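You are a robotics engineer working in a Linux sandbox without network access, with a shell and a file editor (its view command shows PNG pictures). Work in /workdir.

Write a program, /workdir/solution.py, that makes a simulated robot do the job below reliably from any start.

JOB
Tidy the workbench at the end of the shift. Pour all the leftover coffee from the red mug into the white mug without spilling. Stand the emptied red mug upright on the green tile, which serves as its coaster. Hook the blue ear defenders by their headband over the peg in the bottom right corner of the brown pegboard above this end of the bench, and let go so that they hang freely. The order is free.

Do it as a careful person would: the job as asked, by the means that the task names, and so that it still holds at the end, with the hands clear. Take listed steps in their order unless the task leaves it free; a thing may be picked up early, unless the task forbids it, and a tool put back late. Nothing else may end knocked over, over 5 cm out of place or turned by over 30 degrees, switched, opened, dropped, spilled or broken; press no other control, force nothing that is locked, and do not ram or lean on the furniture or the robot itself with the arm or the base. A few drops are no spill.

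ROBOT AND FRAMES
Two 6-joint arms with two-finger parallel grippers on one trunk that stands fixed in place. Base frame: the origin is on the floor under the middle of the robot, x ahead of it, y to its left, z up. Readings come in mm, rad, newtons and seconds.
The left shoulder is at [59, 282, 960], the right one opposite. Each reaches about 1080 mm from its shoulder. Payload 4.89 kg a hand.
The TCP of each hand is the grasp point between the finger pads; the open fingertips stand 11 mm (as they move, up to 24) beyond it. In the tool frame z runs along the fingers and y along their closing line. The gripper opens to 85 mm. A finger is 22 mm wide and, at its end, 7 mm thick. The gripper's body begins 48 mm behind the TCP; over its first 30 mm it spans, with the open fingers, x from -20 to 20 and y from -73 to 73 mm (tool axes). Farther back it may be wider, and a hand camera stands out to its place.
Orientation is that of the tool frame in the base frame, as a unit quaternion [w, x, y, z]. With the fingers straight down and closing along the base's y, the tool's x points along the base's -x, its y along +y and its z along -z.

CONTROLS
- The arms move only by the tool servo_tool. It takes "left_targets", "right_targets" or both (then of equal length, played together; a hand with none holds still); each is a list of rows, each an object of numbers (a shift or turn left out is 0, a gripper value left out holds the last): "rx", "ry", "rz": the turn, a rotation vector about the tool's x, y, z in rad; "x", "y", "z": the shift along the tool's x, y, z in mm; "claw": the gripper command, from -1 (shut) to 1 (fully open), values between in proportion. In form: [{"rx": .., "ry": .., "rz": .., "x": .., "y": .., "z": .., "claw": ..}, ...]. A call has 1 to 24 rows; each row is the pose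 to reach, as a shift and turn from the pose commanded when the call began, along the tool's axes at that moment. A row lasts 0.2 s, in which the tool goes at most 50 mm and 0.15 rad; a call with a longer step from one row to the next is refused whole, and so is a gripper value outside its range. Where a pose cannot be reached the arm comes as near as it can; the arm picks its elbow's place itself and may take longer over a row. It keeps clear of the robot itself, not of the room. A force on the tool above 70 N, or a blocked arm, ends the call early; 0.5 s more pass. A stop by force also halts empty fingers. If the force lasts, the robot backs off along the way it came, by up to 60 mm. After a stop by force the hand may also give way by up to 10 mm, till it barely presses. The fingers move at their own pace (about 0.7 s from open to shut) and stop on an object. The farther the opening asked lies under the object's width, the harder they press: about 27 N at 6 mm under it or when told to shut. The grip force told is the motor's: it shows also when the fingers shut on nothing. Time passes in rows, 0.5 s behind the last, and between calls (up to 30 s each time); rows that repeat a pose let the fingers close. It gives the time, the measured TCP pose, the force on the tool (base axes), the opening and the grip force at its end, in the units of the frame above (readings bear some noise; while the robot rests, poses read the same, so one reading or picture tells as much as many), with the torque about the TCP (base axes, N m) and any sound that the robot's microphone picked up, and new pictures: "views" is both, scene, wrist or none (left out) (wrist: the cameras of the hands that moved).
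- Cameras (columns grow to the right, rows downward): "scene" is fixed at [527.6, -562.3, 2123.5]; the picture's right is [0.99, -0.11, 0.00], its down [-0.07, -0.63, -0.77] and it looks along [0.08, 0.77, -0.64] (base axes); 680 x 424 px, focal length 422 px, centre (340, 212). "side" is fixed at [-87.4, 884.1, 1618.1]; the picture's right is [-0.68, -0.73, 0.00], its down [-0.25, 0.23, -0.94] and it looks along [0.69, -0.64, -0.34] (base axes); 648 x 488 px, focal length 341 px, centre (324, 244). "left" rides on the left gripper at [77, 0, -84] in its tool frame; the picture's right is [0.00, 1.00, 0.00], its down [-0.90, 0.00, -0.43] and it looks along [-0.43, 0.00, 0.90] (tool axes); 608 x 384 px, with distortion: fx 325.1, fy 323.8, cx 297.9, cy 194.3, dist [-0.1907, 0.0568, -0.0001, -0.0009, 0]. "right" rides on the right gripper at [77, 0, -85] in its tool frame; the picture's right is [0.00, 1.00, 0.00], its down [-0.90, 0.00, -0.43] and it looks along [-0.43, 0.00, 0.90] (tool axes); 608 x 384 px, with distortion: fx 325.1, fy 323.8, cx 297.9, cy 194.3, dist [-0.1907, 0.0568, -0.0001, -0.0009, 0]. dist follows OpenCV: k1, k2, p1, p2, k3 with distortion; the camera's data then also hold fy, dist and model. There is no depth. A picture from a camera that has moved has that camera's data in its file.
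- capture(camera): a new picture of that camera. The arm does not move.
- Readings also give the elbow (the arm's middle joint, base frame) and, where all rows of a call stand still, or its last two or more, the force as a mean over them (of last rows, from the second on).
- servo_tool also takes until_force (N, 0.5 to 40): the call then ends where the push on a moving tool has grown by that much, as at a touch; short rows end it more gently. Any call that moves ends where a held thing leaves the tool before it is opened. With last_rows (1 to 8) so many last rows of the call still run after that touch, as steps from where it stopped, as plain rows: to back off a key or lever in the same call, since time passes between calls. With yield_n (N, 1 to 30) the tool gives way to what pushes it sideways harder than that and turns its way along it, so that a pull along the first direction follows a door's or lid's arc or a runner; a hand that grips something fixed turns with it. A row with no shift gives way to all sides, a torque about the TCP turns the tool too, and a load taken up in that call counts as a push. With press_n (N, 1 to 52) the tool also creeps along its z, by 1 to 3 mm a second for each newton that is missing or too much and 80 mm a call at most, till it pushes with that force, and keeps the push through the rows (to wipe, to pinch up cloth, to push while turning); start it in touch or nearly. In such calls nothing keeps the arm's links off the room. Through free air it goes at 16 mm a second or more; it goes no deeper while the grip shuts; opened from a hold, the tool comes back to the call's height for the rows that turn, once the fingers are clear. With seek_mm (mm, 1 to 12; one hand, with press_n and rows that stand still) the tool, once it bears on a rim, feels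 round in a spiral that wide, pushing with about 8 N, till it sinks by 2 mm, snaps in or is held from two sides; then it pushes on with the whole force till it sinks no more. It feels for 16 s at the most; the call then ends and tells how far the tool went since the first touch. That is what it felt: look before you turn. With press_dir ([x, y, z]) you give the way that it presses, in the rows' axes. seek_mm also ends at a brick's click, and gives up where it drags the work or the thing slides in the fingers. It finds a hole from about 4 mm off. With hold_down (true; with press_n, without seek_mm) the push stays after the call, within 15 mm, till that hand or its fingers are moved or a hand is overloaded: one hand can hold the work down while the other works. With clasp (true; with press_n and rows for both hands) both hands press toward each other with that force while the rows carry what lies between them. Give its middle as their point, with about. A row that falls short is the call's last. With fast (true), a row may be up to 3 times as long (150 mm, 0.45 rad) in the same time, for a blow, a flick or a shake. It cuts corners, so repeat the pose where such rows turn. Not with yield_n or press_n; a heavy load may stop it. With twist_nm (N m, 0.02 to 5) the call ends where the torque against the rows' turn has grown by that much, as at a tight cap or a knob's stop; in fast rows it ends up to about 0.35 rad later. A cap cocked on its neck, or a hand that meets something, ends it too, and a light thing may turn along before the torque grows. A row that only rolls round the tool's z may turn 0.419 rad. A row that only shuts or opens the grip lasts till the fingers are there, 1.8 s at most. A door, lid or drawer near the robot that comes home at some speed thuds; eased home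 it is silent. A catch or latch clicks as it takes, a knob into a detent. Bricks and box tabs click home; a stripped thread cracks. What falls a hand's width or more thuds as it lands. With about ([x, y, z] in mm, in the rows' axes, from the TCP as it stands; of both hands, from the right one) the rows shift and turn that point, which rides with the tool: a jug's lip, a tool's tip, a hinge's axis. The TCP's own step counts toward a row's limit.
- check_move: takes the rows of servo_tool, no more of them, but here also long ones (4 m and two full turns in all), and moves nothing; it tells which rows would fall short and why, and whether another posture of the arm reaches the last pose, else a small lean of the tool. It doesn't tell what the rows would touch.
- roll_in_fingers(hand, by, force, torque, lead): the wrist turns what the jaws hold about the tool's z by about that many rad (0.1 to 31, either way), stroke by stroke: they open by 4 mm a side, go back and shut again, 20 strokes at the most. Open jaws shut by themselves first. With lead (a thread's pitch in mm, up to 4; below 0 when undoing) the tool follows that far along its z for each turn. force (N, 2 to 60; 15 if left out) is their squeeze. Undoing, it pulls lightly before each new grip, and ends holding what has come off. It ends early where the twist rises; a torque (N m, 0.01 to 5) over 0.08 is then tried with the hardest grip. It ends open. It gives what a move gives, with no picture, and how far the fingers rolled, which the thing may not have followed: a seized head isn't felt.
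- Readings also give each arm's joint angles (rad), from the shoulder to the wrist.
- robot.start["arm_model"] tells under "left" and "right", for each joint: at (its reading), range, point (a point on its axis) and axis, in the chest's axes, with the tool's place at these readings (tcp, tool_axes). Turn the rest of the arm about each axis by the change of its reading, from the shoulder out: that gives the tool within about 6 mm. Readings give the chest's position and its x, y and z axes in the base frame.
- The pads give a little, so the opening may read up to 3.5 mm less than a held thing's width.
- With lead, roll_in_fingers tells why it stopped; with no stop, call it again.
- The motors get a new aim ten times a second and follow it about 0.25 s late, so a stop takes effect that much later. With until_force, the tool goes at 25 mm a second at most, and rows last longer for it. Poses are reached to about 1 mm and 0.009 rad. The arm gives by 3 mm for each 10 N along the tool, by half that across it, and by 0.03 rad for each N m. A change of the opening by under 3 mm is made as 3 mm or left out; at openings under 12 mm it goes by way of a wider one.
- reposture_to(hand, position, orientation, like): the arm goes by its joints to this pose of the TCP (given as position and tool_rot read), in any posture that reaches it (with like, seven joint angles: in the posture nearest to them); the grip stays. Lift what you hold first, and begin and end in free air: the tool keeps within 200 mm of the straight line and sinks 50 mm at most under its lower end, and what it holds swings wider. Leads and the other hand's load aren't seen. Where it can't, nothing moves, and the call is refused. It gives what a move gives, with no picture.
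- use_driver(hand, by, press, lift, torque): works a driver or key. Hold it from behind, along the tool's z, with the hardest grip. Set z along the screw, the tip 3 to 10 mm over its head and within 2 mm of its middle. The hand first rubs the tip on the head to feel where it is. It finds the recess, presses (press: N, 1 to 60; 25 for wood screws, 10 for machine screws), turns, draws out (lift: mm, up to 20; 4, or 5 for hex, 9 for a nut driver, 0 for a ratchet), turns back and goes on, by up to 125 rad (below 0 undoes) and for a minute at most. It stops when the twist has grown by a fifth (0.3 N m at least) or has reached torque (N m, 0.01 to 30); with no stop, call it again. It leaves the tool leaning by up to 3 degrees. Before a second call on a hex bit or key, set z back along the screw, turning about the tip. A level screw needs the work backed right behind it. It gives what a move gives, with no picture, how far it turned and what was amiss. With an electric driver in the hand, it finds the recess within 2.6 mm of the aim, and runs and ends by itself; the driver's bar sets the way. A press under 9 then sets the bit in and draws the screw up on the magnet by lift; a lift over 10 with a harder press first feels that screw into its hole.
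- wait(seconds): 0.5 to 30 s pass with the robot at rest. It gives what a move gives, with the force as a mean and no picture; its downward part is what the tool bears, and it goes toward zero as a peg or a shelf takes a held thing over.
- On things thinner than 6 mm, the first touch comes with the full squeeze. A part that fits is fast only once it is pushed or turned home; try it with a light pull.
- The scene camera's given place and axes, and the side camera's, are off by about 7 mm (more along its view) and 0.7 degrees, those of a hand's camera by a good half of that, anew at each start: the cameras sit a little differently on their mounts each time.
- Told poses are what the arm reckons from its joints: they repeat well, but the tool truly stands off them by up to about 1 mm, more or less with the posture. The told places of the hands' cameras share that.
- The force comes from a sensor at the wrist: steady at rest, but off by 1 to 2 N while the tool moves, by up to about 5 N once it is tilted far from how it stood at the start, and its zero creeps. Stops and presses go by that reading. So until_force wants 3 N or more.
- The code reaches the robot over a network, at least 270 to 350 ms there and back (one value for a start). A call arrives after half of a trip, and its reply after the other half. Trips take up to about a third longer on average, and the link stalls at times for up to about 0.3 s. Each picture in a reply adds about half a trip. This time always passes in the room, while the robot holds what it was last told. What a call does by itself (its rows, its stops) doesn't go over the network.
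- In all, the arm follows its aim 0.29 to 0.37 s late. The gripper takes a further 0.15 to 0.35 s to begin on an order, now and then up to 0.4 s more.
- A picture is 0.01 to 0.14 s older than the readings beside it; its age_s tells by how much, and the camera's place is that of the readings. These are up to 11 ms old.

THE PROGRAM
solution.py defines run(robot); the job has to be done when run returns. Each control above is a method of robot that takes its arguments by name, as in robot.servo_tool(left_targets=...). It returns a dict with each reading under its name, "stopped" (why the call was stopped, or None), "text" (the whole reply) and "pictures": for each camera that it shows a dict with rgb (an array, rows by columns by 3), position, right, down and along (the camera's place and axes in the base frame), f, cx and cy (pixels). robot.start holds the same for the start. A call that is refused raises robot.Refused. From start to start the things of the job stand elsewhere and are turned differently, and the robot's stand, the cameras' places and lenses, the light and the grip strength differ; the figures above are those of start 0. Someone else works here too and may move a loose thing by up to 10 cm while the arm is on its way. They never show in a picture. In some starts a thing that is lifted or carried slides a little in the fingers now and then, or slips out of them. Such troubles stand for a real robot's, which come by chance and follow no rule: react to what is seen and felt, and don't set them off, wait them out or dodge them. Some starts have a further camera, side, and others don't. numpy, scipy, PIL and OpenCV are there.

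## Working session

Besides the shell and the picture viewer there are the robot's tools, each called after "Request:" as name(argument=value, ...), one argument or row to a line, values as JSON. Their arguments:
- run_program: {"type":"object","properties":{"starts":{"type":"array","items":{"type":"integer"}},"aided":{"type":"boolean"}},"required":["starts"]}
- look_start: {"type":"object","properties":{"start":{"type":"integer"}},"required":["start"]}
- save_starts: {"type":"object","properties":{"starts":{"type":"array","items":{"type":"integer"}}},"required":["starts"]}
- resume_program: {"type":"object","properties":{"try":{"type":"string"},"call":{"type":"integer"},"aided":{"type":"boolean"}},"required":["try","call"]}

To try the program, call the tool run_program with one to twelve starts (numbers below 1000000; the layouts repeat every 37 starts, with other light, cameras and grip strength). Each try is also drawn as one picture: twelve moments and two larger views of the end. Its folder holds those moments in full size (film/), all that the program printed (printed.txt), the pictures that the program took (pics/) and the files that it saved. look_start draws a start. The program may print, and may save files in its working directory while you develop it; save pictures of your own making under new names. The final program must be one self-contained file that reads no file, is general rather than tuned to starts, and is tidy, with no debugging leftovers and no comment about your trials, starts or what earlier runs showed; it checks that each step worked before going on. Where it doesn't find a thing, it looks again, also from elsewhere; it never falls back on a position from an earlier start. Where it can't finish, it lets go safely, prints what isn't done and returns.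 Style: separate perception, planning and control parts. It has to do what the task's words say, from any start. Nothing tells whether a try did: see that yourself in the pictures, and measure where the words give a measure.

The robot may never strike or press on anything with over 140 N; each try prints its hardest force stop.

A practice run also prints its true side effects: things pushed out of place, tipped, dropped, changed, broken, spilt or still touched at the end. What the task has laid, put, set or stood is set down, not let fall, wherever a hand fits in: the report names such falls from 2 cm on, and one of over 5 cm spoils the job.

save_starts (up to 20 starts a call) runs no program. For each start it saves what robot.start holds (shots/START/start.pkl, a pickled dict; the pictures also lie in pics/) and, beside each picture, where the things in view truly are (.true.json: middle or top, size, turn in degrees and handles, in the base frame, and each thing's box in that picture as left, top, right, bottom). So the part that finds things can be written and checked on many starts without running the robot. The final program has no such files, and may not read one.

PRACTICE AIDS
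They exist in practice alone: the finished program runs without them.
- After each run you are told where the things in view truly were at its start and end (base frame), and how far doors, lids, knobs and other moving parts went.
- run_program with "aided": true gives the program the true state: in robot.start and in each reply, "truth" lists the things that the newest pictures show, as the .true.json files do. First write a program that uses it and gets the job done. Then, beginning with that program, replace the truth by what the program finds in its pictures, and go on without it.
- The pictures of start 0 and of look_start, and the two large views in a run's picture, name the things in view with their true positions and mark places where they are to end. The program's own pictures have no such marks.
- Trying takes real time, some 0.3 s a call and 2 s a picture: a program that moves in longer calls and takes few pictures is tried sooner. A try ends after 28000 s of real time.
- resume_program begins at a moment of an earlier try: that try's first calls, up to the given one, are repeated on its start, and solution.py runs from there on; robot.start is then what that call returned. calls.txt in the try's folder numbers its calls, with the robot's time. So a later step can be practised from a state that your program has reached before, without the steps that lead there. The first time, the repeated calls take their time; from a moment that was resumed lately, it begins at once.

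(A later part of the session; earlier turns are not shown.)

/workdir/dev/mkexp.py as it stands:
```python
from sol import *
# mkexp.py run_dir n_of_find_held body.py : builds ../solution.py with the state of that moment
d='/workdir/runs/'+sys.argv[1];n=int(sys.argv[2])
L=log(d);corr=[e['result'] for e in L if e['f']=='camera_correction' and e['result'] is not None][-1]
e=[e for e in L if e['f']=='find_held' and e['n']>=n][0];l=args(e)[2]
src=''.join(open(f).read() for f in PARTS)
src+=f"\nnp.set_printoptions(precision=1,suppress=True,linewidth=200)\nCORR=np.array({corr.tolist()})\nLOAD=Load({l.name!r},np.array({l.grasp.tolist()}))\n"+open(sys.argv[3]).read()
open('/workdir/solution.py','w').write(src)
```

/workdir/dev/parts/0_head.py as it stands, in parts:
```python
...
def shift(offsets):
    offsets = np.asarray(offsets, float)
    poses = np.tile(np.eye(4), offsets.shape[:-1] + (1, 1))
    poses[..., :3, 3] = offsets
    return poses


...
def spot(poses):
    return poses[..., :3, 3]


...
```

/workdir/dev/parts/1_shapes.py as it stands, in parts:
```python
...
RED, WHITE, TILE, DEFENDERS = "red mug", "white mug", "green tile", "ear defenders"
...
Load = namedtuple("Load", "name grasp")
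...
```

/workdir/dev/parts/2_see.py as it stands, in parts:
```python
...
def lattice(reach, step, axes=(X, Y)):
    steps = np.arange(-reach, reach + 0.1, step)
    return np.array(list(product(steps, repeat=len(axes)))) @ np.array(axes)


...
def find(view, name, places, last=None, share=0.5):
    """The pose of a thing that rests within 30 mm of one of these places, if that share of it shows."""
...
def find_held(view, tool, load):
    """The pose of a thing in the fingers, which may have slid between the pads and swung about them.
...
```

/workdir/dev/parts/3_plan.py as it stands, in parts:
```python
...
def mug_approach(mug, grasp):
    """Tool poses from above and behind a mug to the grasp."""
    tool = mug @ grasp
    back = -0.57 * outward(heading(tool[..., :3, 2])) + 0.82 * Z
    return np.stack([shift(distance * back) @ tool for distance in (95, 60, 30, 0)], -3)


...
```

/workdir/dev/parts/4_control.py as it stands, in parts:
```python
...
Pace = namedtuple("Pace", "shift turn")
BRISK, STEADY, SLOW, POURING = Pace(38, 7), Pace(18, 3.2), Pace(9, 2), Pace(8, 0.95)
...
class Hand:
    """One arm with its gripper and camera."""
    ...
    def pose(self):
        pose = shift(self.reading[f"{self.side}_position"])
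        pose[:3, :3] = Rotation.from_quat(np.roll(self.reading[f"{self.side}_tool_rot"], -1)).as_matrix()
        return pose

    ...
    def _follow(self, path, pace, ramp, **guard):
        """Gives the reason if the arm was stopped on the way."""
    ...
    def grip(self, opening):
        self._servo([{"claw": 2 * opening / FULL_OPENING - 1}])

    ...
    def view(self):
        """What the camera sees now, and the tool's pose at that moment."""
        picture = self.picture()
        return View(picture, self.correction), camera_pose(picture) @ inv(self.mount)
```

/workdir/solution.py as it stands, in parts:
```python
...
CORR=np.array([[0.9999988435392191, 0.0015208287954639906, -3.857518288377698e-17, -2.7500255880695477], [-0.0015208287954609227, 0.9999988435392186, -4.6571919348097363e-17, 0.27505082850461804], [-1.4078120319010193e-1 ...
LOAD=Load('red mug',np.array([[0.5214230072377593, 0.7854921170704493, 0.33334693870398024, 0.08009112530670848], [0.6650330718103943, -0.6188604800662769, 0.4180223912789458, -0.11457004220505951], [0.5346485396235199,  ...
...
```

Request:
resume_program(
  try="runs/011_start2",
  call=65,
  aided=true,
)

```text
start 2: the program ran to its end; ended at 198 s after 24 calls; force stops 0; side effects: mug red is still touched; picture: runs/015_start2/film.png
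truly, at the start (base frame, mm): mug middle [420.0, 118.0, 907.0], turned 100.0 degrees; mug middle [504.0, 343.0, 907.0], turned 68.0 degrees; subway tile middle [724.0, 146.0, 864.0], turned 106.0 degrees; ear defenders middle [426.0, 535.0, 901.0], turned 51.0 degrees; bottom right south pegboard hook top [995.0, 382.0, 1602.0], turned -90.0 degrees; dust mask middle [691.0, -413.0, 1228.0], turned -94.0 degrees; safety goggles middle [884.0, -447.0, 1233.0], turned -84.0 degrees; dust mask middle [737.0, -189.0, 862.0], turned -80.0 degrees
truly, at the end (base frame, mm): mug middle [594.0, 183.0, 1059.0], turned 99.0 degrees; mug middle [504.0, 343.0, 907.0], turned 68.0 degrees; subway tile middle [724.0, 146.0, 864.0], turned 106.0 degrees; ear defenders middle [981.0, 384.0, 1518.0], turned -92.0 degrees; bottom right south pegboard hook top [995.0, 382.0, 1602.0], turned -90.0 degrees; dust mask middle [691.0, -413.0, 1228.0], turned -94.0 degrees; edge banding roll middle [900.0, 300.0, 871.0], turned -90.0 degrees; dust mask middle [737.0, -189.0, 862.0], turned -80.0 degrees
start 155.8 [423.1, 99.8, 925.8] F [0.2, -0.5, 0.0] w 77.2 (array([ 0.5,  0.1, 64.5]), array([ 0., -0., 99.])) None
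lift 161.6 [422.6, 99.4, 1043.4] F [0.4, -0.5, -4.9] w 77.2 (array([ 0.5,  0.2, 64.5]), array([-0.1,  0. , 99. ])) None
carry 165.4 [495.5, 165.8, 1092.4] F [0.0, -0.4, -4.9] w 77.2 (array([ 0.3, -0.1, 72.8]), array([-0.,  0., 99.])) None
carry 169.0 [595.2, 165.7, 1092.8] F [-0.8, -0.4, -4.4] w 77.2 (array([ 0.3, -0.1, 72.8]), array([-0.,  0., 99.])) None
carry 172.5 [495.3, 165.4, 1092.5] F [0.2, -0.1, -4.9] w 77.2 (array([ 0.3, -0.1, 72.8]), array([-0. ,  0.1, 99. ])) None
carry 176.1 [595.0, 165.8, 1093.6] F [-0.1, -0.2, -4.9] w 77.5 (array([ 0.1, -0.3, 79.8]), array([-0. ,  0.1, 99. ])) None
carry 179.6 [495.8, 165.4, 1092.8] F [0.5, -0.6, -5.1] w 77.5 (array([ 0. , -0.4, 79.8]), array([-0. ,  0.1, 99. ])) None
carry 183.2 [596.1, 165.7, 1093.1] F [-0.7, -0.6, -4.9] w 77.5 (array([ 0. , -0.4, 79.8]), array([-0.,  0., 99.])) None
carry 186.9 [495.5, 165.9, 1092.8] F [0.8, -0.5, -4.3] w 77.5 (array([ 0. , -0.4, 79.8]), array([-0. ,  0.1, 99. ])) None
carry 190.5 [595.2, 165.4, 1092.9] F [-0.7, -0.2, -5.5] w 77.5 (array([ 0. , -0.4, 79.8]), array([-0.,  0., 99.])) None
carry 194.0 [495.5, 165.2, 1092.8] F [0.5, -0.5, -5.2] w 77.5 (array([ 0. , -0.4, 79.8]), array([-0.,  0., 99.])) None
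carry 197.5 [595.5, 165.6, 1093.2] F [-0.3, -0.6, -5.3] w 77.5 (array([ 0. , -0.4, 79.8]), array([-0.,  0., 99.])) None
```

```bash
cd /workdir/dev; cat > exp3.py <<'E'
def run(robot):
    robot.start["pictures"]=robot.capture(camera="left")["pictures"]
    h=Hand(robot,"left");h.correction=CORR;grasp=LOAD.grasp;mug=h.pose@inv(grasp)
    for cycle in range(12):
        load=Load(RED,inv(mug)@h.pose);t0=h.reading["time_s"];out=[];base=h.pose
        for i in range(6):
            goal=shift([70*(i%2),0,55])@base
            st=h._follow(goal,SLOW if i==0 else STEADY,4)
            v,tool=h.view();r=find_held(v,tool,load) if h.opening>70 else None
            if r is None: out.append(f"t{h.reading['time_s']-t0:.0f} LOST w{h.opening}");break
            new=Load(RED,inv(r)@tool);d=norm(spot(new.grasp)-spot(load.grasp));load=new
            if d>1.5: out.append(f"t{h.reading['time_s']-t0:.0f} slide {d:.1f}")
        if r is not None:
            h._follow(shift([0,0,45])@base,STEADY,4)
            h._follow(mug@load.grasp,SLOW,4)
        h.grip(85)
        h._follow(shift(15*Z)@h.pose,SLOW,4);h._follow(mug_approach(mug,grasp)[0],STEADY,4)
        v,tool=h.view();m=find(v,RED,spot(mug)*[1,1,0]+860*Z+lattice(120,60),mug)
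        print(cycle,out,None if m is None else spot(m))
        if m is None:break
        mug=shift(spot(m)-spot(mug))@mug
        h._follow(mug_approach(mug,grasp),Pace(12,2),4);h.grip(0)
E
OMP_NUM_THREADS=1 python3 mkexp.py 011_start2 66 exp3.py
```

```text
(no output)
```

Request:
resume_program(
  try="runs/011_start2",
  call=65,
  aided=true,
)

```text
start 2: the program ran to its end; ended at 613 s after 241 calls; force stops 0; side effects: mug red is still touched; picture: runs/016_start2/film.png
truly, at the start (base frame, mm): mug middle [420.0, 118.0, 907.0], turned 100.0 degrees; mug middle [504.0, 343.0, 907.0], turned 68.0 degrees; subway tile middle [724.0, 146.0, 864.0], turned 106.0 degrees; ear defenders middle [426.0, 535.0, 901.0], turned 51.0 degrees; bottom right south pegboard hook top [995.0, 382.0, 1602.0], turned -90.0 degrees; dust mask middle [691.0, -413.0, 1228.0], turned -94.0 degrees; safety goggles middle [884.0, -447.0, 1233.0], turned -84.0 degrees; dust mask middle [737.0, -189.0, 862.0], turned -80.0 degrees
truly, at the end (base frame, mm): mug middle [438.0, 113.0, 908.0], turned 99.0 degrees; mug middle [504.0, 343.0, 907.0], turned 68.0 degrees; subway tile middle [724.0, 146.0, 864.0], turned 106.0 degrees; ear defenders middle [981.0, 384.0, 1518.0], turned -92.0 degrees; bottom right south pegboard hook top [995.0, 382.0, 1602.0], turned -90.0 degrees; dust mask middle [691.0, -413.0, 1228.0], turned -94.0 degrees; dust mask middle [737.0, -189.0, 862.0], turned -80.0 degrees
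0 ['t13 slide 3.9'] [426.2  99.2 860. ]
1 ['t16 slide 4.2'] [428.2  98.8 860. ]
2 [] [429.3  99.  860. ]
3 ['t10 slide 5.2'] [430.6  98.8 860. ]
4 ['t13 slide 2.8'] [432.7  97.7 860. ]
5 [] [432.1  98.8 860. ]
6 ['t3 slide 1.6', 't19 slide 3.0'] [432.9  98.8 860. ]
7 ['t6 slide 6.5', 't9 slide 3.9'] [436.   97.8 860. ]
8 ['t13 slide 4.8'] [438.6  96.8 860. ]
9 [] [437.4  96.7 860. ]
10 [] [439.1  95.8 860. ]
11 ['t3 slide 4.7'] [440.3  95.1 860. ]
```

Request:
resume_program(
  try="runs/011_start2",
  call=65,
  aided=true,
)

```text
start 2: the program ran to its end; ended at 611 s after 241 calls; force stops 0; side effects: mug red is still touched; picture: runs/017_start2/film.png
truly, at the start (base frame, mm): mug middle [420.0, 118.0, 907.0], turned 100.0 degrees; mug middle [504.0, 343.0, 907.0], turned 68.0 degrees; subway tile middle [724.0, 146.0, 864.0], turned 106.0 degrees; ear defenders middle [426.0, 535.0, 901.0], turned 51.0 degrees; bottom right south pegboard hook top [995.0, 382.0, 1602.0], turned -90.0 degrees; dust mask middle [691.0, -413.0, 1228.0], turned -94.0 degrees; safety goggles middle [884.0, -447.0, 1233.0], turned -84.0 degrees; dust mask middle [737.0, -189.0, 862.0], turned -80.0 degrees
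truly, at the end (base frame, mm): mug middle [442.0, 111.0, 908.0], turned 99.0 degrees; mug middle [504.0, 343.0, 907.0], turned 68.0 degrees; subway tile middle [724.0, 146.0, 864.0], turned 106.0 degrees; ear defenders middle [981.0, 384.0, 1518.0], turned -92.0 degrees; bottom right south pegboard hook top [995.0, 382.0, 1602.0], turned -90.0 degrees; dust mask middle [691.0, -413.0, 1228.0], turned -94.0 degrees; dust mask middle [737.0, -189.0, 862.0], turned -80.0 degrees
0 ['t7 slide 4.8'] [425.7  98.4 860. ]
1 ['t6 slide 6.7'] [429.1  98.4 860. ]
2 ['t9 slide 6.5'] [431.6  97.  860. ]
3 ['t3 slide 27.0'] [431.7  98.  860. ]
4 [] [431.2  98.6 860. ]
5 [] [430.7  99.1 860. ]
6 ['t6 slide 6.5', 't13 slide 4.8'] [433.7  98.1 860. ]
7 ['t3 slide 8.1'] [436.5  95.9 860. ]
8 ['t6 slide 6.6'] [438.6  94.9 860. ]
9 ['t9 slide 2.6', 't16 slide 5.4'] [441.9  93.6 860. ]
10 ['t3 slide 1.5', 't10 slide 4.0'] [443.3  93.8 860. ]
11 ['t3 slide 5.7'] [445.4  93.  860. ]
```

```bash
cd /workdir/dev; ls; wc -l parts/*; cat build.sh; cat parts/0_head.py parts/1_shapes.py
```

```text
ba.py
build.sh
chk.py
debug.py
e1.py
e2.py
e3.py
e4.py
e5.py
exp1.py
exp2.py
exp3.py
fix0.npy
geo.py
lib0.py
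mkexp.py
mont.py
parts
plantest.py
replay.py
show.py
sol.py
t1.py
t2.py
t3.py
tab.py
  108 parts/0_head.py
   90 parts/1_shapes.py
  438 parts/2_see.py
  387 parts/3_plan.py
   92 parts/4_control.py
  379 parts/5_job.py
 1494 total
#!/bin/bash
cd /workdir/dev
cat parts/[0-9]_*.py > ../solution.py
[ "$1" = debug ] && cat debug.py >> ../solution.py
python3 -m pyflakes ../solution.py 2>/dev/null; python3 -m py_compile ../solution.py; wc -l ../solution.py
"""Tidy the workbench: hang up the ear defenders, pour the coffee, stand the red mug on its tile.

The parts, in order: geometry, shapes of the robot and the things, perception, planning, control
and the job itself. Lengths are in mm and angles in degrees, except joint angles and rotation
vectors (rad). A pose is a 4 x 4 matrix, in the base frame unless said otherwise.
"""
from collections import namedtuple
from itertools import combinations, product

import cv2
import numpy as np
from numpy.linalg import inv, norm
from scipy.spatial.transform import Rotation, Slerp


class Setback(Exception):
    """A step did not work out; it may be tried again."""


class NoWay(Setback):
    """No move could be planned, so none was made."""


# ======================================================================================
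# Geometry
# ======================================================================================

X, Y, Z = np.eye(3)


def unit(vectors):
    return vectors / (norm(vectors, axis=-1, keepdims=True) + 1e-12)


def dot(a, b):
    return (a * b).sum(-1)


def outward(degrees):
    """Level unit vectors with these headings."""
    angle = np.radians(degrees)
    return np.stack([np.cos(angle), np.sin(angle), np.zeros_like(angle)], -1)


def heading(vectors):
    return np.degrees(np.arctan2(vectors[..., 1], vectors[..., 0]))


def wrapped(degrees):
    return (degrees + 180) % 360 - 180


def shift(offsets):
    offsets = np.asarray(offsets, float)
    poses = np.tile(np.eye(4), offsets.shape[:-1] + (1, 1))
    poses[..., :3, 3] = offsets
    return poses


def spin(rotvecs):
    poses = shift(np.zeros_like(rotvecs))
    matrices = Rotation.from_rotvec(rotvecs.reshape(-1, 3)).as_matrix()
    poses[..., :3, :3] = matrices.reshape(rotvecs.shape[:-1] + (3, 3))
    return poses


def turn(axis, degrees):
    return spin(np.radians(degrees)[..., None] * axis)


def frame(x_axis, z_axis, origin=(0, 0, 0)):
    """The pose with this z axis whose x axis lies nearest to the given one."""
    z_axis = unit(np.asarray(z_axis, float))
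    y_axis = unit(np.cross(z_axis, x_axis))
    poses = shift(np.zeros_like(y_axis) + origin)
    poses[..., :3, 0], poses[..., :3, 1], poses[..., :3, 2] = np.cross(y_axis, z_axis), y_axis, z_axis
    return poses


def placed(poses, points):
    """Points given in the frames of the poses, in the frame that the poses are given in."""
    return np.atleast_2d(points) @ poses[..., :3, :3].swapaxes(-1, -2) + poses[..., None, :3, 3]


def spot(poses):
    return poses[..., :3, 3]


def rotvec(poses):
    return Rotation.from_matrix(poses[..., :3, :3]).as_rotvec()


def apart(a, b):
    """Distance and angle between poses."""
    return norm(spot(a) - spot(b), axis=-1), np.degrees(norm(rotvec(inv(a) @ b), axis=-1))


def between(a, b, shares):
    """Poses on the straight way from a to b."""
    poses = a @ spin(shares[:, None] * rotvec(inv(a) @ b))
    poses[:, :3, 3] = spot(a) + shares[:, None] * (spot(b) - spot(a))
    return poses


def corners(low, high):
    return np.array(list(product(*zip(low, high))), float)


# ======================================================================================
# Shapes of the robot, the workplace and the things
# ======================================================================================

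RED, WHITE, TILE, DEFENDERS = "red mug", "white mug", "green tile", "ear defenders"

# A mug's frame: origin in the middle of its foot, x toward the handle, z up.
MUG_RADIUS, MUG_HEIGHT = 39.0, 95.0
# The tile's frame: origin in the middle of its underside, x along its length.
TILE_SIZE = np.array([150.0, 75.0, 8.0])
# The ear defenders' frame: origin between the cups, x from cup to cup, y toward the headband.
CUP_AXES = np.array([49.0, 41.0])       # half length and half width of a cup
CUP_MIDDLE = 35.5                       # from the origin to the middle of a cup
BAND_APEX, BAND_RADIUS = 137.0, 51.0    # of the headband's inner face
BAND_DROOP = 9.5                        # slope toward the headband where they lie flat
# The peg's frame: origin on the board at the height of the prongs, x into the wall, z up.
PLATE_SIZE = np.array([35.0, 28.0])     # the peg's back plate
PRONG_DROP = 5.0                        # from the plate's middle down to the top of the prongs
PRONG_REACH, PRONG_TIP = 51.0, 20.0     # how far the prongs stand out and their tips stand up

# The room's frame: origin on the floor under the pegboard's bottom right corner, x into the wall.
BENCH_TOP = 860.0
BENCH_AREA = np.array([[-700.0, -265.0], [0.0, 430.0]])     # the end of the bench that is tidied
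FURNITURE = np.array([                                      # low and high corners
    [[0, -3000, 0], [300, 3000, 3000]],                     # wall and pegboard
    [[-694, -255, 0], [0, 3000, BENCH_TOP]],                # bench
    [[-49, -105, 0], [0, 3000, 1100]],                      # cable trunking
    [[-79, 210, 0], [0, 290, 1065]],                        # socket
    [[-99, 172, 1395], [0, 3000, 1432]],                    # ledge on the pegboard
    [[-74, 215, 1432], [0, 3000, 3000]],                    # tools on the pegboard
    [[-424, -3000, 0], [0, -370, 1205]],                    # rack
    [[-424, -3000, 0], [0, -620, 3000]],                    # what stands on and hangs over it
    [[-380, 440, 0], [-130, 660, 1010]],                    # the next work place
    [[-640, 720, 0], [0, 3000, 1700]],                      # machines
], float)
PEG_SPACE = np.array([[[-60, 40, 1580], [0, 120, 1640]]], float)
BENCH_CLUTTER = np.array([[[-694, -255, 0], [0, 3000, BENCH_TOP + MUG_HEIGHT - 10]]], float)
TRUNK = np.array([[[-200, -560, 0], [145, 560, 810]], [[-150, -90, 0], [70, 90, 1900]]], float)

# The hand camera's frame in the tool frame: x to the picture's right, y down, z along the view.
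CAMERA_MOUNT = frame(Y, [-0.43, 0, 0.9028], [76.7, 0, -84.7])
FULL_OPENING = 85.0


def balls(radius, centres):
    centres = np.reshape(centres, (-1, 3))
    return np.c_[centres, np.full(len(centres), radius)]


def placed_balls(poses, shape):
    centres = placed(poses, shape[:, :3])
    return np.concatenate([centres, np.zeros_like(centres[..., :1]) + shape[:, 3:]], -1)


def hand_balls(opening):
    """Balls (x, y, z, radius) that cover the gripper and its camera, in the tool frame."""
    half = opening / 2
    finger = np.vstack([balls(11, [[0, half + 4, 8], [0, half + 6, -10]]),
                        balls(17, [0, half + 14, -28]), balls(22, [0, half / 2 + 31, -52])])
    return np.vstack([finger, finger * [1, -1, 1, 1], balls(43, [[0, 0, -92], [0, 0, -135]]),
                      balls(32, [85, 0, -96]), balls(24, [[55, 0, -112], [-48, 0, -96]])])


MUG_BALLS = np.vstack([
    balls(39, [40 * Z, 56 * Z]),
    balls(11, 30 * outward(np.arange(0, 360, 30)) + 85 * Z),
    balls(11, 28 * outward(np.arange(0, 360, 45)) + 11 * Z),
    balls(10, [[50, 0, 77], [63, 0, 71], [69, 0, 57], [67, 0, 42], [59, 0, 29], [48, 0, 21]])])
BAND_ARC = outward(np.linspace(-10, 190, 9)) * (BAND_RADIUS + 3) + (BAND_APEX - BAND_RADIUS) * Y
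DEFENDER_BALLS = np.vstack([
    balls(41, [[x, y, 0] for x in (-22, 22) for y in (-10, 10)]),
    balls(20, [[x, y, z] for x in (-42, 42) for y, z in ((-27, 0), (27, 0), (0, -20), (0, 20))]),
    balls(18, BAND_ARC)])
SOLIDS = {RED: MUG_BALLS, WHITE: MUG_BALLS, DEFENDERS: DEFENDER_BALLS}

# A thing in the hand; grasp is the tool's pose in the thing's frame.
Load = namedtuple("Load", "name grasp")


def resting(name, place, yaw):
    """The pose of a thing that stands or lies on this place."""
    pose = shift(place) @ turn(Z, yaw)
    return pose @ shift(CUP_AXES[1] * Z) @ turn(X, -BAND_DROOP) if name == DEFENDERS else pose


def hanging(peg):
    """The pose of the ear defenders that hang on the peg, their cups lying against the board."""
    return peg @ shift([-CUP_AXES[1], 0, -BAND_APEX]) @ turn(Y, 6) @ frame(-Y, -X)
```

```bash
cd /workdir/dev; cat parts/2_see.py
```

```text
# ======================================================================================
# Perception
# ======================================================================================

# Everything is found by its edges. outline(eye) gives, in the thing's own frame, points on an
# outline as seen from eye and outward normals that stand square to the lines of sight. colour
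# names a map of the picture that is about 1 higher just inside the outline than just outside.
# slack is how far (mm) the outline may lie off the real edge.
Edge = namedtuple("Edge", "colour outline slack", defaults=[2.0])

# The ways in which a fit may move a thing, as rows of (shift, rotation) in its own frame.
SLIDE_X, SLIDE_Y, SLIDE_Z, TURN_X, TURN_Y, TURN_Z = np.diag([1, 1, 1, 0.02, 0.02, 0.02])
SURE = 0.62             # how well an outline must show for a thing to count as seen


def colour_maps(rgb):
    logs = np.log(cv2.GaussianBlur(rgb.astype(np.float32), (0, 0), 0.7) + 10)
    red, green, blue = logs.transpose(2, 0, 1)

    def ramp(values, low, high):
        return np.clip((values - low) / (high - low), 0, 1)

    brown = ramp(red - blue, 0.25, 0.55)
    return {"white": logs.min(-1) / 0.8 - np.minimum(red - green, 0.55) / 0.35,
            "dark": -logs.max(-1) / 0.45, "brown": brown, "grey": 1 - brown,
            "red": ramp(red - green, 0.42, 0.65), "blue": ramp(blue - red, 0.0, 0.3),
            "green": ramp(green - np.maximum(red, blue), 0.0, 0.12),
            "shade": -np.exp(logs).mean(-1) / 70}


def camera_pose(picture):
    return frame(picture["right"], picture["along"], picture["position"])


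class View:
    """A picture of a hand camera, as colour maps that can be read at places in the room."""

    def __init__(self, picture, correction):
        self.picture = picture
        self.pose = camera_pose(picture) @ correction
        self.eye = spot(self.pose)
        self.maps = colour_maps(picture["rgb"])

    def project(self, points):
        picture = self.picture
        local = ((points - self.eye) @ self.pose[:3, :3]).astype(np.float32)
        depth = np.maximum(local[..., 2], 1e-2)
        u, v = np.clip(local[..., 0] / depth, -3, 3), np.clip(local[..., 1] / depth, -3, 3)
        k1, k2, p1, p2 = picture["dist"][:4]
        r2 = u * u + v * v
        gain = 1 + r2 * (k1 + k2 * r2) + 2 * (p1 * v + p2 * u)
        pixels = np.stack([(u * gain + p2 * r2) * picture["f"] + picture["cx"],
                           (v * gain + p1 * r2) * picture["fy"] + picture["cy"]], -1)
        return np.where(local[..., 2:] > 1, pixels, -99).astype(np.float32)

    def read(self, colour, points):
        """The map's values at these points; NaN where they are hidden or out of the picture."""
        pixels = self.project(points).reshape(-1, points.shape[-2], 2)
        values = cv2.remap(self.maps[colour], pixels, None, cv2.INTER_LINEAR, borderValue=np.nan)
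        return values.reshape(points.shape[:-1])

    def hide(self, pose, solids):
        """Blank out what lies behind convex solids, each given by points in the frame of the pose."""
        hidden = np.zeros(self.picture["rgb"].shape[:2], np.uint8)
        for points in solids:
            cv2.fillConvexPoly(hidden, cv2.convexHull(self.project(placed(pose, points)).astype(np.int32)), 1)
        for values in self.maps.values():
            values[hidden > 0] = np.nan

    def outline(self, edge, pose):
        points, normals = edge.outline(placed(inv(pose), self.eye)[0])
        return placed(pose, points), normals @ pose[:3, :3].T

    def pixel_size(self, points):
        return norm(points - self.eye, axis=-1, keepdims=True) / self.picture["f"]

    def contrast(self, colour, points, across):
        return self.read(colour, points - across) - self.read(colour, points + across)


# ---- outlines

def crease(points, tangents, outwards, eye):
    """An outline along an edge that stays put on the thing."""
    normals = unit(np.cross(tangents, points - eye))
    return points, normals * np.sign(dot(normals, outwards))[:, None]


def polyline(vertices, facing, step, eye):
    """An outline along straight edges that run anticlockwise round the facing direction."""
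    points, tangents = [], []
    for a, b in zip(np.array(vertices[:-1], float), np.array(vertices[1:], float)):
        count = max(1, round(norm(b - a) / step))
        points += [a + (b - a) * (index + 0.5) / count for index in range(count)]
        tangents += [b - a] * count
    return crease(np.array(points), np.array(tangents), np.cross(tangents, facing), eye)


def skyline(solid, count, eye):
    """The outline of a convex solid, given by points on it."""
    middle = solid.mean(0)
    local = (solid - eye) @ frame(X + 0.1 * Y, middle - eye)[:3, :3]
    flat = local[:, :2] / np.maximum(local[:, 2:], 1)
    hull = cv2.convexHull(flat.astype(np.float32), returnPoints=False)[:, 0]
    hull = np.r_[hull, hull[0]]
    way = np.r_[0, np.cumsum(norm(np.diff(flat[hull], axis=0), axis=1))]
    stations = (np.arange(count)[:, None] + [0.2, 0.5, 0.8]) / count * way[-1]
    before, points, after = np.stack([np.interp(stations.T, way, values) for values in solid[hull].T], -1)
    return crease(points, after - before, points - middle, eye)


def joined(*outlines):
    return tuple(np.vstack(parts) for parts in zip(*outlines))


def finger_solids(opening):
    """Boxes round the pads and their links, in the tool frame."""
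    reach = shift([0, opening / 2, 0.26 * (FULL_OPENING - opening)])
    solids = [placed(reach, corners([-12, -0.8, -30], [12, 13, 12])),
              placed(reach, corners([-15, -1, -65], [15, 28, -29]))]
    return solids + [solid * [1, -1, 1] for solid in solids]


RING = outward(np.arange(0, 360, 7.5))
RECTANGLE = np.array([[1, 1], [-1, 1], [-1, -1], [1, -1], [1, 1]]) / 2
MUG_SOLID = np.vstack([radius * RING + height * Z for radius, height in ((37, 1), (39.5, MUG_HEIGHT - 1))])
MUG_AND_HANDLE = [MUG_SOLID * [1.05, 1.05, 1.02], corners([35, -9, 8], [80, 9, 90])]
SEAM = 28.5             # from the ear defenders' middle to where a cushion meets its blue shell
SHELL_RING = np.roll(RING * [*CUP_AXES, 0], 1, axis=1)
SHELL_SOLID = np.vstack([depth * X + size * SHELL_RING for depth, size in (
    (SEAM, 1), (33, 1), (44, 0.92), (52.5, 0.78), (58, 0.55), (61, 0.3), (62, 0.05))])


def lining_outline(eye):
    """Where the red mug's white lining ends at the rim."""
    return crease(38.4 * RING + (MUG_HEIGHT - 0.4) * Z, np.cross(Z, RING), RING, eye)


def mug_outline(eye):
    return skyline(MUG_SOLID, 56, eye)


def handle_outline(eye):
    arc = np.array([[47, 0, 81], [52, 0, 81], [57, 0, 79], [61, 0, 76], [65, 0, 71], [68, 0, 64]], float)
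    normals = unit(np.cross(np.gradient(arc, axis=0), arc - eye))
    return joined((arc + 7 * normals, normals), (arc - 7 * normals, -normals))


def tile_outline(eye):
    return skyline(corners(-TILE_SIZE * [0.5, 0.5, -0.2], TILE_SIZE * [0.5, 0.5, 1]), 56, eye)


def shells_outline(eye):
    """Both blue shells: the rounded skyline, and the seam where it faces the eye."""
    outlines = []
    for side in (1, -1):
        points, normals = skyline(SHELL_SOLID * [side, 1, 1], 44, eye)
        rounded = abs(points[:, 0]) > SEAM + 1
        seam = side * SEAM * X + SHELL_RING
        facing = dot(unit(SHELL_RING), unit(eye - seam)) > 0.15
        outlines += [(points[rounded], normals[rounded]),
                     crease(seam[facing], np.cross(X, SHELL_RING / [1, *CUP_AXES ** 2])[facing], -side * X, eye)]
    return joined(*outlines)


def band_outline(eye):
    """The headband's outer skyline."""
    radial = outward(np.linspace(10, 170, 25))
    middle = radial * (BAND_RADIUS + 3) + (BAND_APEX - BAND_RADIUS) * Y
    edge = middle + np.where(dot(radial, eye - middle) < 0, 15.5, -15.5)[:, None] * np.sign(eye[2]) * Z
    return crease(edge, np.cross(Z, radial), radial, eye)


def plate_outline(eye):
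    return polyline(np.c_[np.full(5, -1), RECTANGLE * (PLATE_SIZE + 2) + [0, PRONG_DROP]], X, 3, eye)


def board_outline(eye):
    """The pegboard's edges, from its bottom right corner."""
    return polyline([450 * Z, 0 * Z, 550 * Y], X, 15, eye)


def pads_outline(eye):
    """The tips of the fully open fingers."""
    half = FULL_OPENING / 2
    tip = np.array([[9.5, half + 6, 9.5], [9.5, half + 0.7, 9.5], [5, half, 10.5], [-7, half, 10.3],
                    [-10.4, half, 4], [-10.5, half, -18]])
    sight = np.array([10, half, 0]) - eye
    return joined(*(polyline(points, -mirror[1] * sight * mirror, 1.5, eye)
                    for mirror in np.array([[1, 1, 1], [1, -1, 1]])
                    for points in (tip[:2] * mirror, tip[2:4] * mirror, tip[4:] * mirror)))


EDGES = {RED: [Edge("white", lining_outline, 0.7)], WHITE: [Edge("white", mug_outline)],
         TILE: [Edge("green", tile_outline)],
         DEFENDERS: [Edge("blue", shells_outline, 3.0), Edge("dark", band_outline)]}
PLATE, BOARD, PADS = [Edge("grey", plate_outline)], [Edge("brown", board_outline)], [Edge("shade", pads_outline)]


# ---- matching outlines

def support(contrasts, share=0.6):
    """How well an outline shows, from 0 to 1; less if under that share of it is in view."""
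    seen = np.isfinite(contrasts).sum(-1)
    return np.nansum(np.clip(contrasts, 0, 1), -1) / np.maximum(seen, share * contrasts.shape[-1])


def contrasts_along(view, edges, pose):
    contrasts = []
    for edge in edges:
        points, normals = view.outline(edge, pose)
        across = normals * np.maximum(edge.slack, 2.2 * view.pixel_size(points))
        contrasts.append(view.contrast(edge.colour, points, across))
    return np.concatenate(contrasts)


def match(view, edges, pose, share=0.6):
    return support(contrasts_along(view, edges, pose), share)


def share_in_view(view, name, pose):
    return np.isfinite(contrasts_along(view, EDGES[name], pose)).mean()


def scan(view, edges, seeds, offsets, count=4, share=0.6):
    """The best few poses among the seeds, each shifted by whichever offset suits it best."""
    results = []
    for seed in seeds:
        points, normals = view.outline(edges[0], seed)
        scores = support(view.contrast(edges[0].colour, points + offsets[:, None], 4.5 * normals), share)
        results.append((scores.max(), shift(offsets[scores.argmax()]) @ seed))
    return [pose for score, pose in sorted(results, key=lambda result: -result[0])[:count] if score > 0.3]


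def fit(views, edges, pose, freedoms, spans=(7, 4, 2.5, 2)):
    """Move a pose within its freedoms until its outlines lie on the edges in the pictures."""
    freedoms = np.array(freedoms)
    for span in spans:
        rows, misses, weights = [], [], []
        for view, edge in product(views, edges):
            points, normals = view.outline(edge, pose)
            size = view.pixel_size(points)
            steps = np.maximum(span, 2 * size) * np.linspace(-1, 1, 41)
            slopes = view.contrast(edge.colour, points[:, None] + steps[..., None] * normals[:, None],
                                   1.2 * (size * normals)[:, None])
            slopes = np.nan_to_num(slopes) * np.isfinite(slopes).all(1, keepdims=True)
            strength = slopes.max(1)
            peak = np.maximum(slopes - 0.8 * strength[:, None], 0) + 1e-9
            misses.append(dot(peak, steps) / peak.sum(1))
            weights.append(np.clip(strength - 0.15, 0, 0.5) * 2)
            local, turned = placed(inv(pose), points), normals @ pose[:3, :3]
            rows.append(np.c_[turned, np.cross(local, turned)] @ freedoms.T)
        rows, misses, weights = np.vstack(rows), np.concatenate(misses), np.concatenate(weights)
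        move, trust = np.zeros(len(freedoms)), weights
        for _ in range(6):
            move = np.linalg.solve((rows.T * trust) @ rows + 0.1 * np.eye(len(move)), (rows.T * trust) @ misses)
            trust = weights / (1 + ((misses - rows @ move) / (0.25 * span)) ** 2) ** 2
        twist = move @ freedoms
        pose = pose @ shift(twist[:3]) @ spin(twist[3:])
    return pose


def surest(view, edges, poses, share=0.6):
    """The pose whose outlines show best, if they show well enough."""
    scores = [match(view, edges, pose, share) for pose in poses]
    return poses[np.argmax(scores)] if scores and max(scores) > SURE else None


def freedoms_in(pose, *freedoms):
    """Freedoms along and about the axes of a frame that has this pose in the thing's frame."""
    shifts, turns = np.hsplit(np.array(freedoms).reshape(-1, 3).dot(pose[:3, :3].T).reshape(-1, 6), 2)
    return np.c_[shifts + np.cross(spot(pose), turns), turns]


def lattice(reach, step, axes=(X, Y)):
    steps = np.arange(-reach, reach + 0.1, step)
    return np.array(list(product(steps, repeat=len(axes)))) @ np.array(axes)


# ---- the camera, the pegboard and the peg

def camera_correction(pictures, mount):
    """The correction to the told camera pose that puts the open fingertips where they show."""
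    brightest = np.max([picture["rgb"] for picture in pictures], axis=0)
    view = View({**pictures[-1], "rgb": brightest}, np.eye(4))
    tool = view.pose @ inv(mount)
    seeds = tool @ shift(np.outer((-12, -6, 0, 6, 12), mount[:3, 2]))
    freedoms = freedoms_in(mount, SLIDE_X, SLIDE_Y, SLIDE_Z, TURN_Z)
    seen = surest(view, PADS, [fit([view], PADS, seed, freedoms, (4, 3, 2, 1, 1))
                               for seed in scan(view, PADS, seeds, lattice(12, 2, view.pose[:3, :2].T))])
    return None if seen is None else inv(view.pose) @ tool @ inv(seen) @ view.pose


def sight_corner(view):
    """The direction from the camera to the pegboard's bottom right corner, if it is in view."""
    ahead = outward(heading(view.pose[:3, 2]))
    right, down = np.meshgrid(np.linspace(-1.3, 1.3, 651), np.linspace(-0.8, 0.9, 426))
    rays = ahead + right[..., None] * np.cross(ahead, Z) - down[..., None] * Z
    brown = view.read("brown", view.eye + 1000 * rays)
    mask = cv2.morphologyEx((brown > 0.5).astype(np.uint8), cv2.MORPH_OPEN, np.ones((5, 5)))
    _, labels, stats, _ = cv2.connectedComponentsWithStats(mask)
    for label in 1 + np.argsort(-stats[1:, cv2.CC_STAT_AREA]):
        rows, columns = np.nonzero(labels == label)
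        if len(rows) < 2500:
            break
        column = int(np.percentile(columns, 99.7))
        row = rows[abs(columns - column) < 6].max()
        beside = brown[max(row - 50, 0):row, column + 6:column + 30]
        below = brown[row + 8:row + 24, column - 20:column]
        if down[rows.min(), 0] < -0.1 and all(wall.size and (wall < 0.5).mean() > 0.7 for wall in (beside, below)):
            return unit(rays[row, column])
    return None


def crossing(eyes, rays):
    """The point nearest to all lines of sight, and by how much the worst of them misses it."""
    across = np.eye(3) - np.einsum("ni,nj->nij", rays, rays)
    point = np.linalg.solve(across.sum(0) + 1e-9 * np.eye(3), np.einsum("nij,nj->i", across, eyes))
    return point, norm(np.einsum("nij,nj->ni", across, point - np.array(eyes)), axis=1).max()


def fit_board(views, board):
    return fit(views, BOARD, board, [SLIDE_X, SLIDE_Y, SLIDE_Z, TURN_Z / 4], (20, 12, 6, 4))


def find_board(views):
    """The pose of the pegboard's bottom right corner, from views taken at different places."""
    sights = [(view, sight_corner(view)) for view in views]
    for (first, ray), (second, other_ray) in combinations([sight for sight in sights if sight[1] is not None], 2):
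        corner, miss = crossing([first.eye, second.eye], np.array([ray, other_ray]))
        if miss > 20 or dot(ray, other_ray) > np.cos(np.radians(10)):
            continue
        fits = [fit_board([first, second], seed)
                for seed in shift(corner) @ turn(Z, heading(ray + other_ray) + np.arange(-75, 76, 5))]
        scores = [match(first, BOARD, pose, 0.4) + match(second, BOARD, pose, 0.4) for pose in fits]
        if max(scores) > 2 * SURE:
            return fits[np.argmax(scores)]
    return None


def find_peg(views, board):
    """The pose of the peg nearest to the pegboard's corner, from views taken at different places."""
    seeds = board @ shift([[0, left, up] for left, up in product(range(30, 200, 60), range(30, 480, 60))])
    sights = [(view, spot(fit([view], PLATE, seed, [SLIDE_Y, SLIDE_Z])))
              for view in views for seed in scan(view, PLATE, seeds, lattice(30, 3, board[:3, 1:3].T), 6)]
    pegs = []
    for (first, place), (second, other_place) in combinations(sights, 2):
        eyes = np.array([first.eye, second.eye])
        point, miss = crossing(eyes, unit(np.array([place, other_place]) - eyes))
        if norm(first.eye - second.eye) > 80 and miss < 5 and abs(placed(inv(board), point)[0, 0]) < 30:
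            peg = fit([first, second], PLATE, shift(point - spot(board)) @ board, [SLIDE_X, SLIDE_Y, SLIDE_Z], (3, 2))
            score = min(match(first, PLATE, peg), match(second, PLATE, peg))
            if score > SURE:
                pegs.append((score - norm(spot(peg) - spot(board)) / 300, peg))
    return max(pegs, key=lambda option: option[0])[1] if pegs else None


# ---- the things

def handle_yaw(view, mug, colour):
    """The heading of the mug's handle, if it shows."""
    handle = [Edge(colour, handle_outline)]
    poses = mug @ turn(Z, np.arange(0, 360, 3))
    scores = [match(view, handle, pose) for pose in poses]
    return heading(poses[np.argmax(scores), :3, 0]) if max(scores) > 0.48 else None


def is_red(view, mug):
    """Whether the mug's wall or its handle shows red."""
    near_side = MUG_RADIUS * outward(heading(view.eye - spot(mug)) + np.arange(-30, 31, 10))
    wall = spot(mug) + near_side[:, None] + np.outer(np.arange(25, 90, 8), Z)
    return support(np.fmax.reduce(view.read("red", wall), 1)) > 0.6 or handle_yaw(view, mug, "red") is not None


def find_mug(view, name, places, last):
    """The mugs are told apart by their colour, unless one stands where it was last seen."""
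    def is_meant(pose):
        return last is not None and apart(pose, last)[0] < 25 or is_red(view, pose) == (name == RED)

    edges = EDGES[name]
    seeds = scan(view, edges, shift(places), lattice(30, 5), 6, 0.5)
    mug = surest(view, edges, list(filter(is_meant, (fit([view], edges, seed, [SLIDE_X, SLIDE_Y]) for seed in seeds))))
    if mug is None:
        return None
    yaw = handle_yaw(view, mug, "red" if name == RED else "white")
    if yaw is None:
        yaw = 0.0 if last is None else heading(last[:3, 0])
    return resting(name, spot(mug), yaw)


def find(view, name, places, last=None, share=0.5):
    """The pose of a thing that rests within 30 mm of one of these places, if that share of it shows."""
    if name in (RED, WHITE):
        return find_mug(view, name, places, last)
    edges = EDGES[name]
    around = places[:, None] + lattice(63, 9) + (60 if name == DEFENDERS else 8) * Z
    places = places[np.nansum(view.read(edges[0].colour, around), 1) > 10]
    seeds = [resting(name, place, yaw) for place, yaw in product(places, range(0, 180, 10))]
    seeds = scan(view, edges, seeds, lattice(30, 5), 6, share)
    level = turn(X, BAND_DROOP if name == DEFENDERS else 0)
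    if name == DEFENDERS:
        seeds += [seed @ level @ turn(Z, 180) @ inv(level) for seed in seeds]
    freedoms = freedoms_in(level, SLIDE_X, SLIDE_Y, TURN_Z)
    return surest(view, edges, [fit([view], edges, seed, freedoms) for seed in seeds], share)


def find_held(view, tool, load):
    """The pose of a thing in the fingers, which may have slid between the pads and swung about them.

    Seen from above, a mug's rim hardly shows small turns, so only coarse ones are considered for it.
    """
    edges, expected = EDGES[load.name], tool @ inv(load.grasp)
    swung = tool @ turn(Y, np.arange(-20, 21, 5)) @ inv(load.grasp)
    seeds = [expected] + scan(view, edges, swung, lattice(21, 3, tool[:3, [0, 2]].T), 9, 0.5)
    turns, doubt = ([], 0.015) if load.name == RED else ([TURN_Y, TURN_X / 8, TURN_Z / 8], 0.005)
    freedoms = freedoms_in(load.grasp, SLIDE_X, SLIDE_Y, SLIDE_Z, *turns)
    fits = [fit([view], edges, seed, freedoms, (5, 3, 2, 1.5, 1.2, 1.2)) for seed in seeds]
    scores = [match(view, edges, pose, 0.5) - doubt * apart(pose, expected)[1] for pose in fits]
    return surest(view, edges, [fits[np.argmax(scores)]], 0.5)


def find_hanging(view, peg):
    """The pose of the ear defenders if they hang on the peg."""
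    edges = EDGES[DEFENDERS]
    seeds = scan(view, edges, [hanging(peg)], lattice(18, 3, peg[:3, :3].T))
    freedoms = [SLIDE_X, SLIDE_Y, SLIDE_Z, TURN_X / 3, TURN_Y / 3, TURN_Z]
    return surest(view, edges, [fit([view], edges, seed, freedoms, (9, 7, 4, 2.5, 2)) for seed in seeds], 0.5)


def coffee_shows(view, mug, lip):
    """Whether a dark stream runs down the tipped mug's lining to the lip with this heading."""
    lining = [placed(mug, 35 * outward(lip + off) + np.outer(MUG_HEIGHT - np.arange(4, 25, 2), Z))
              for off in np.arange(-60, 61, 4)]
    darkness = np.median(np.nan_to_num(view.read("dark", np.array(lining)), nan=-99), axis=1)
    seen = darkness[darkness > -99]
    return darkness[10:-10].max() > np.percentile(seen, 30) + 1.5 if len(seen) else False
```

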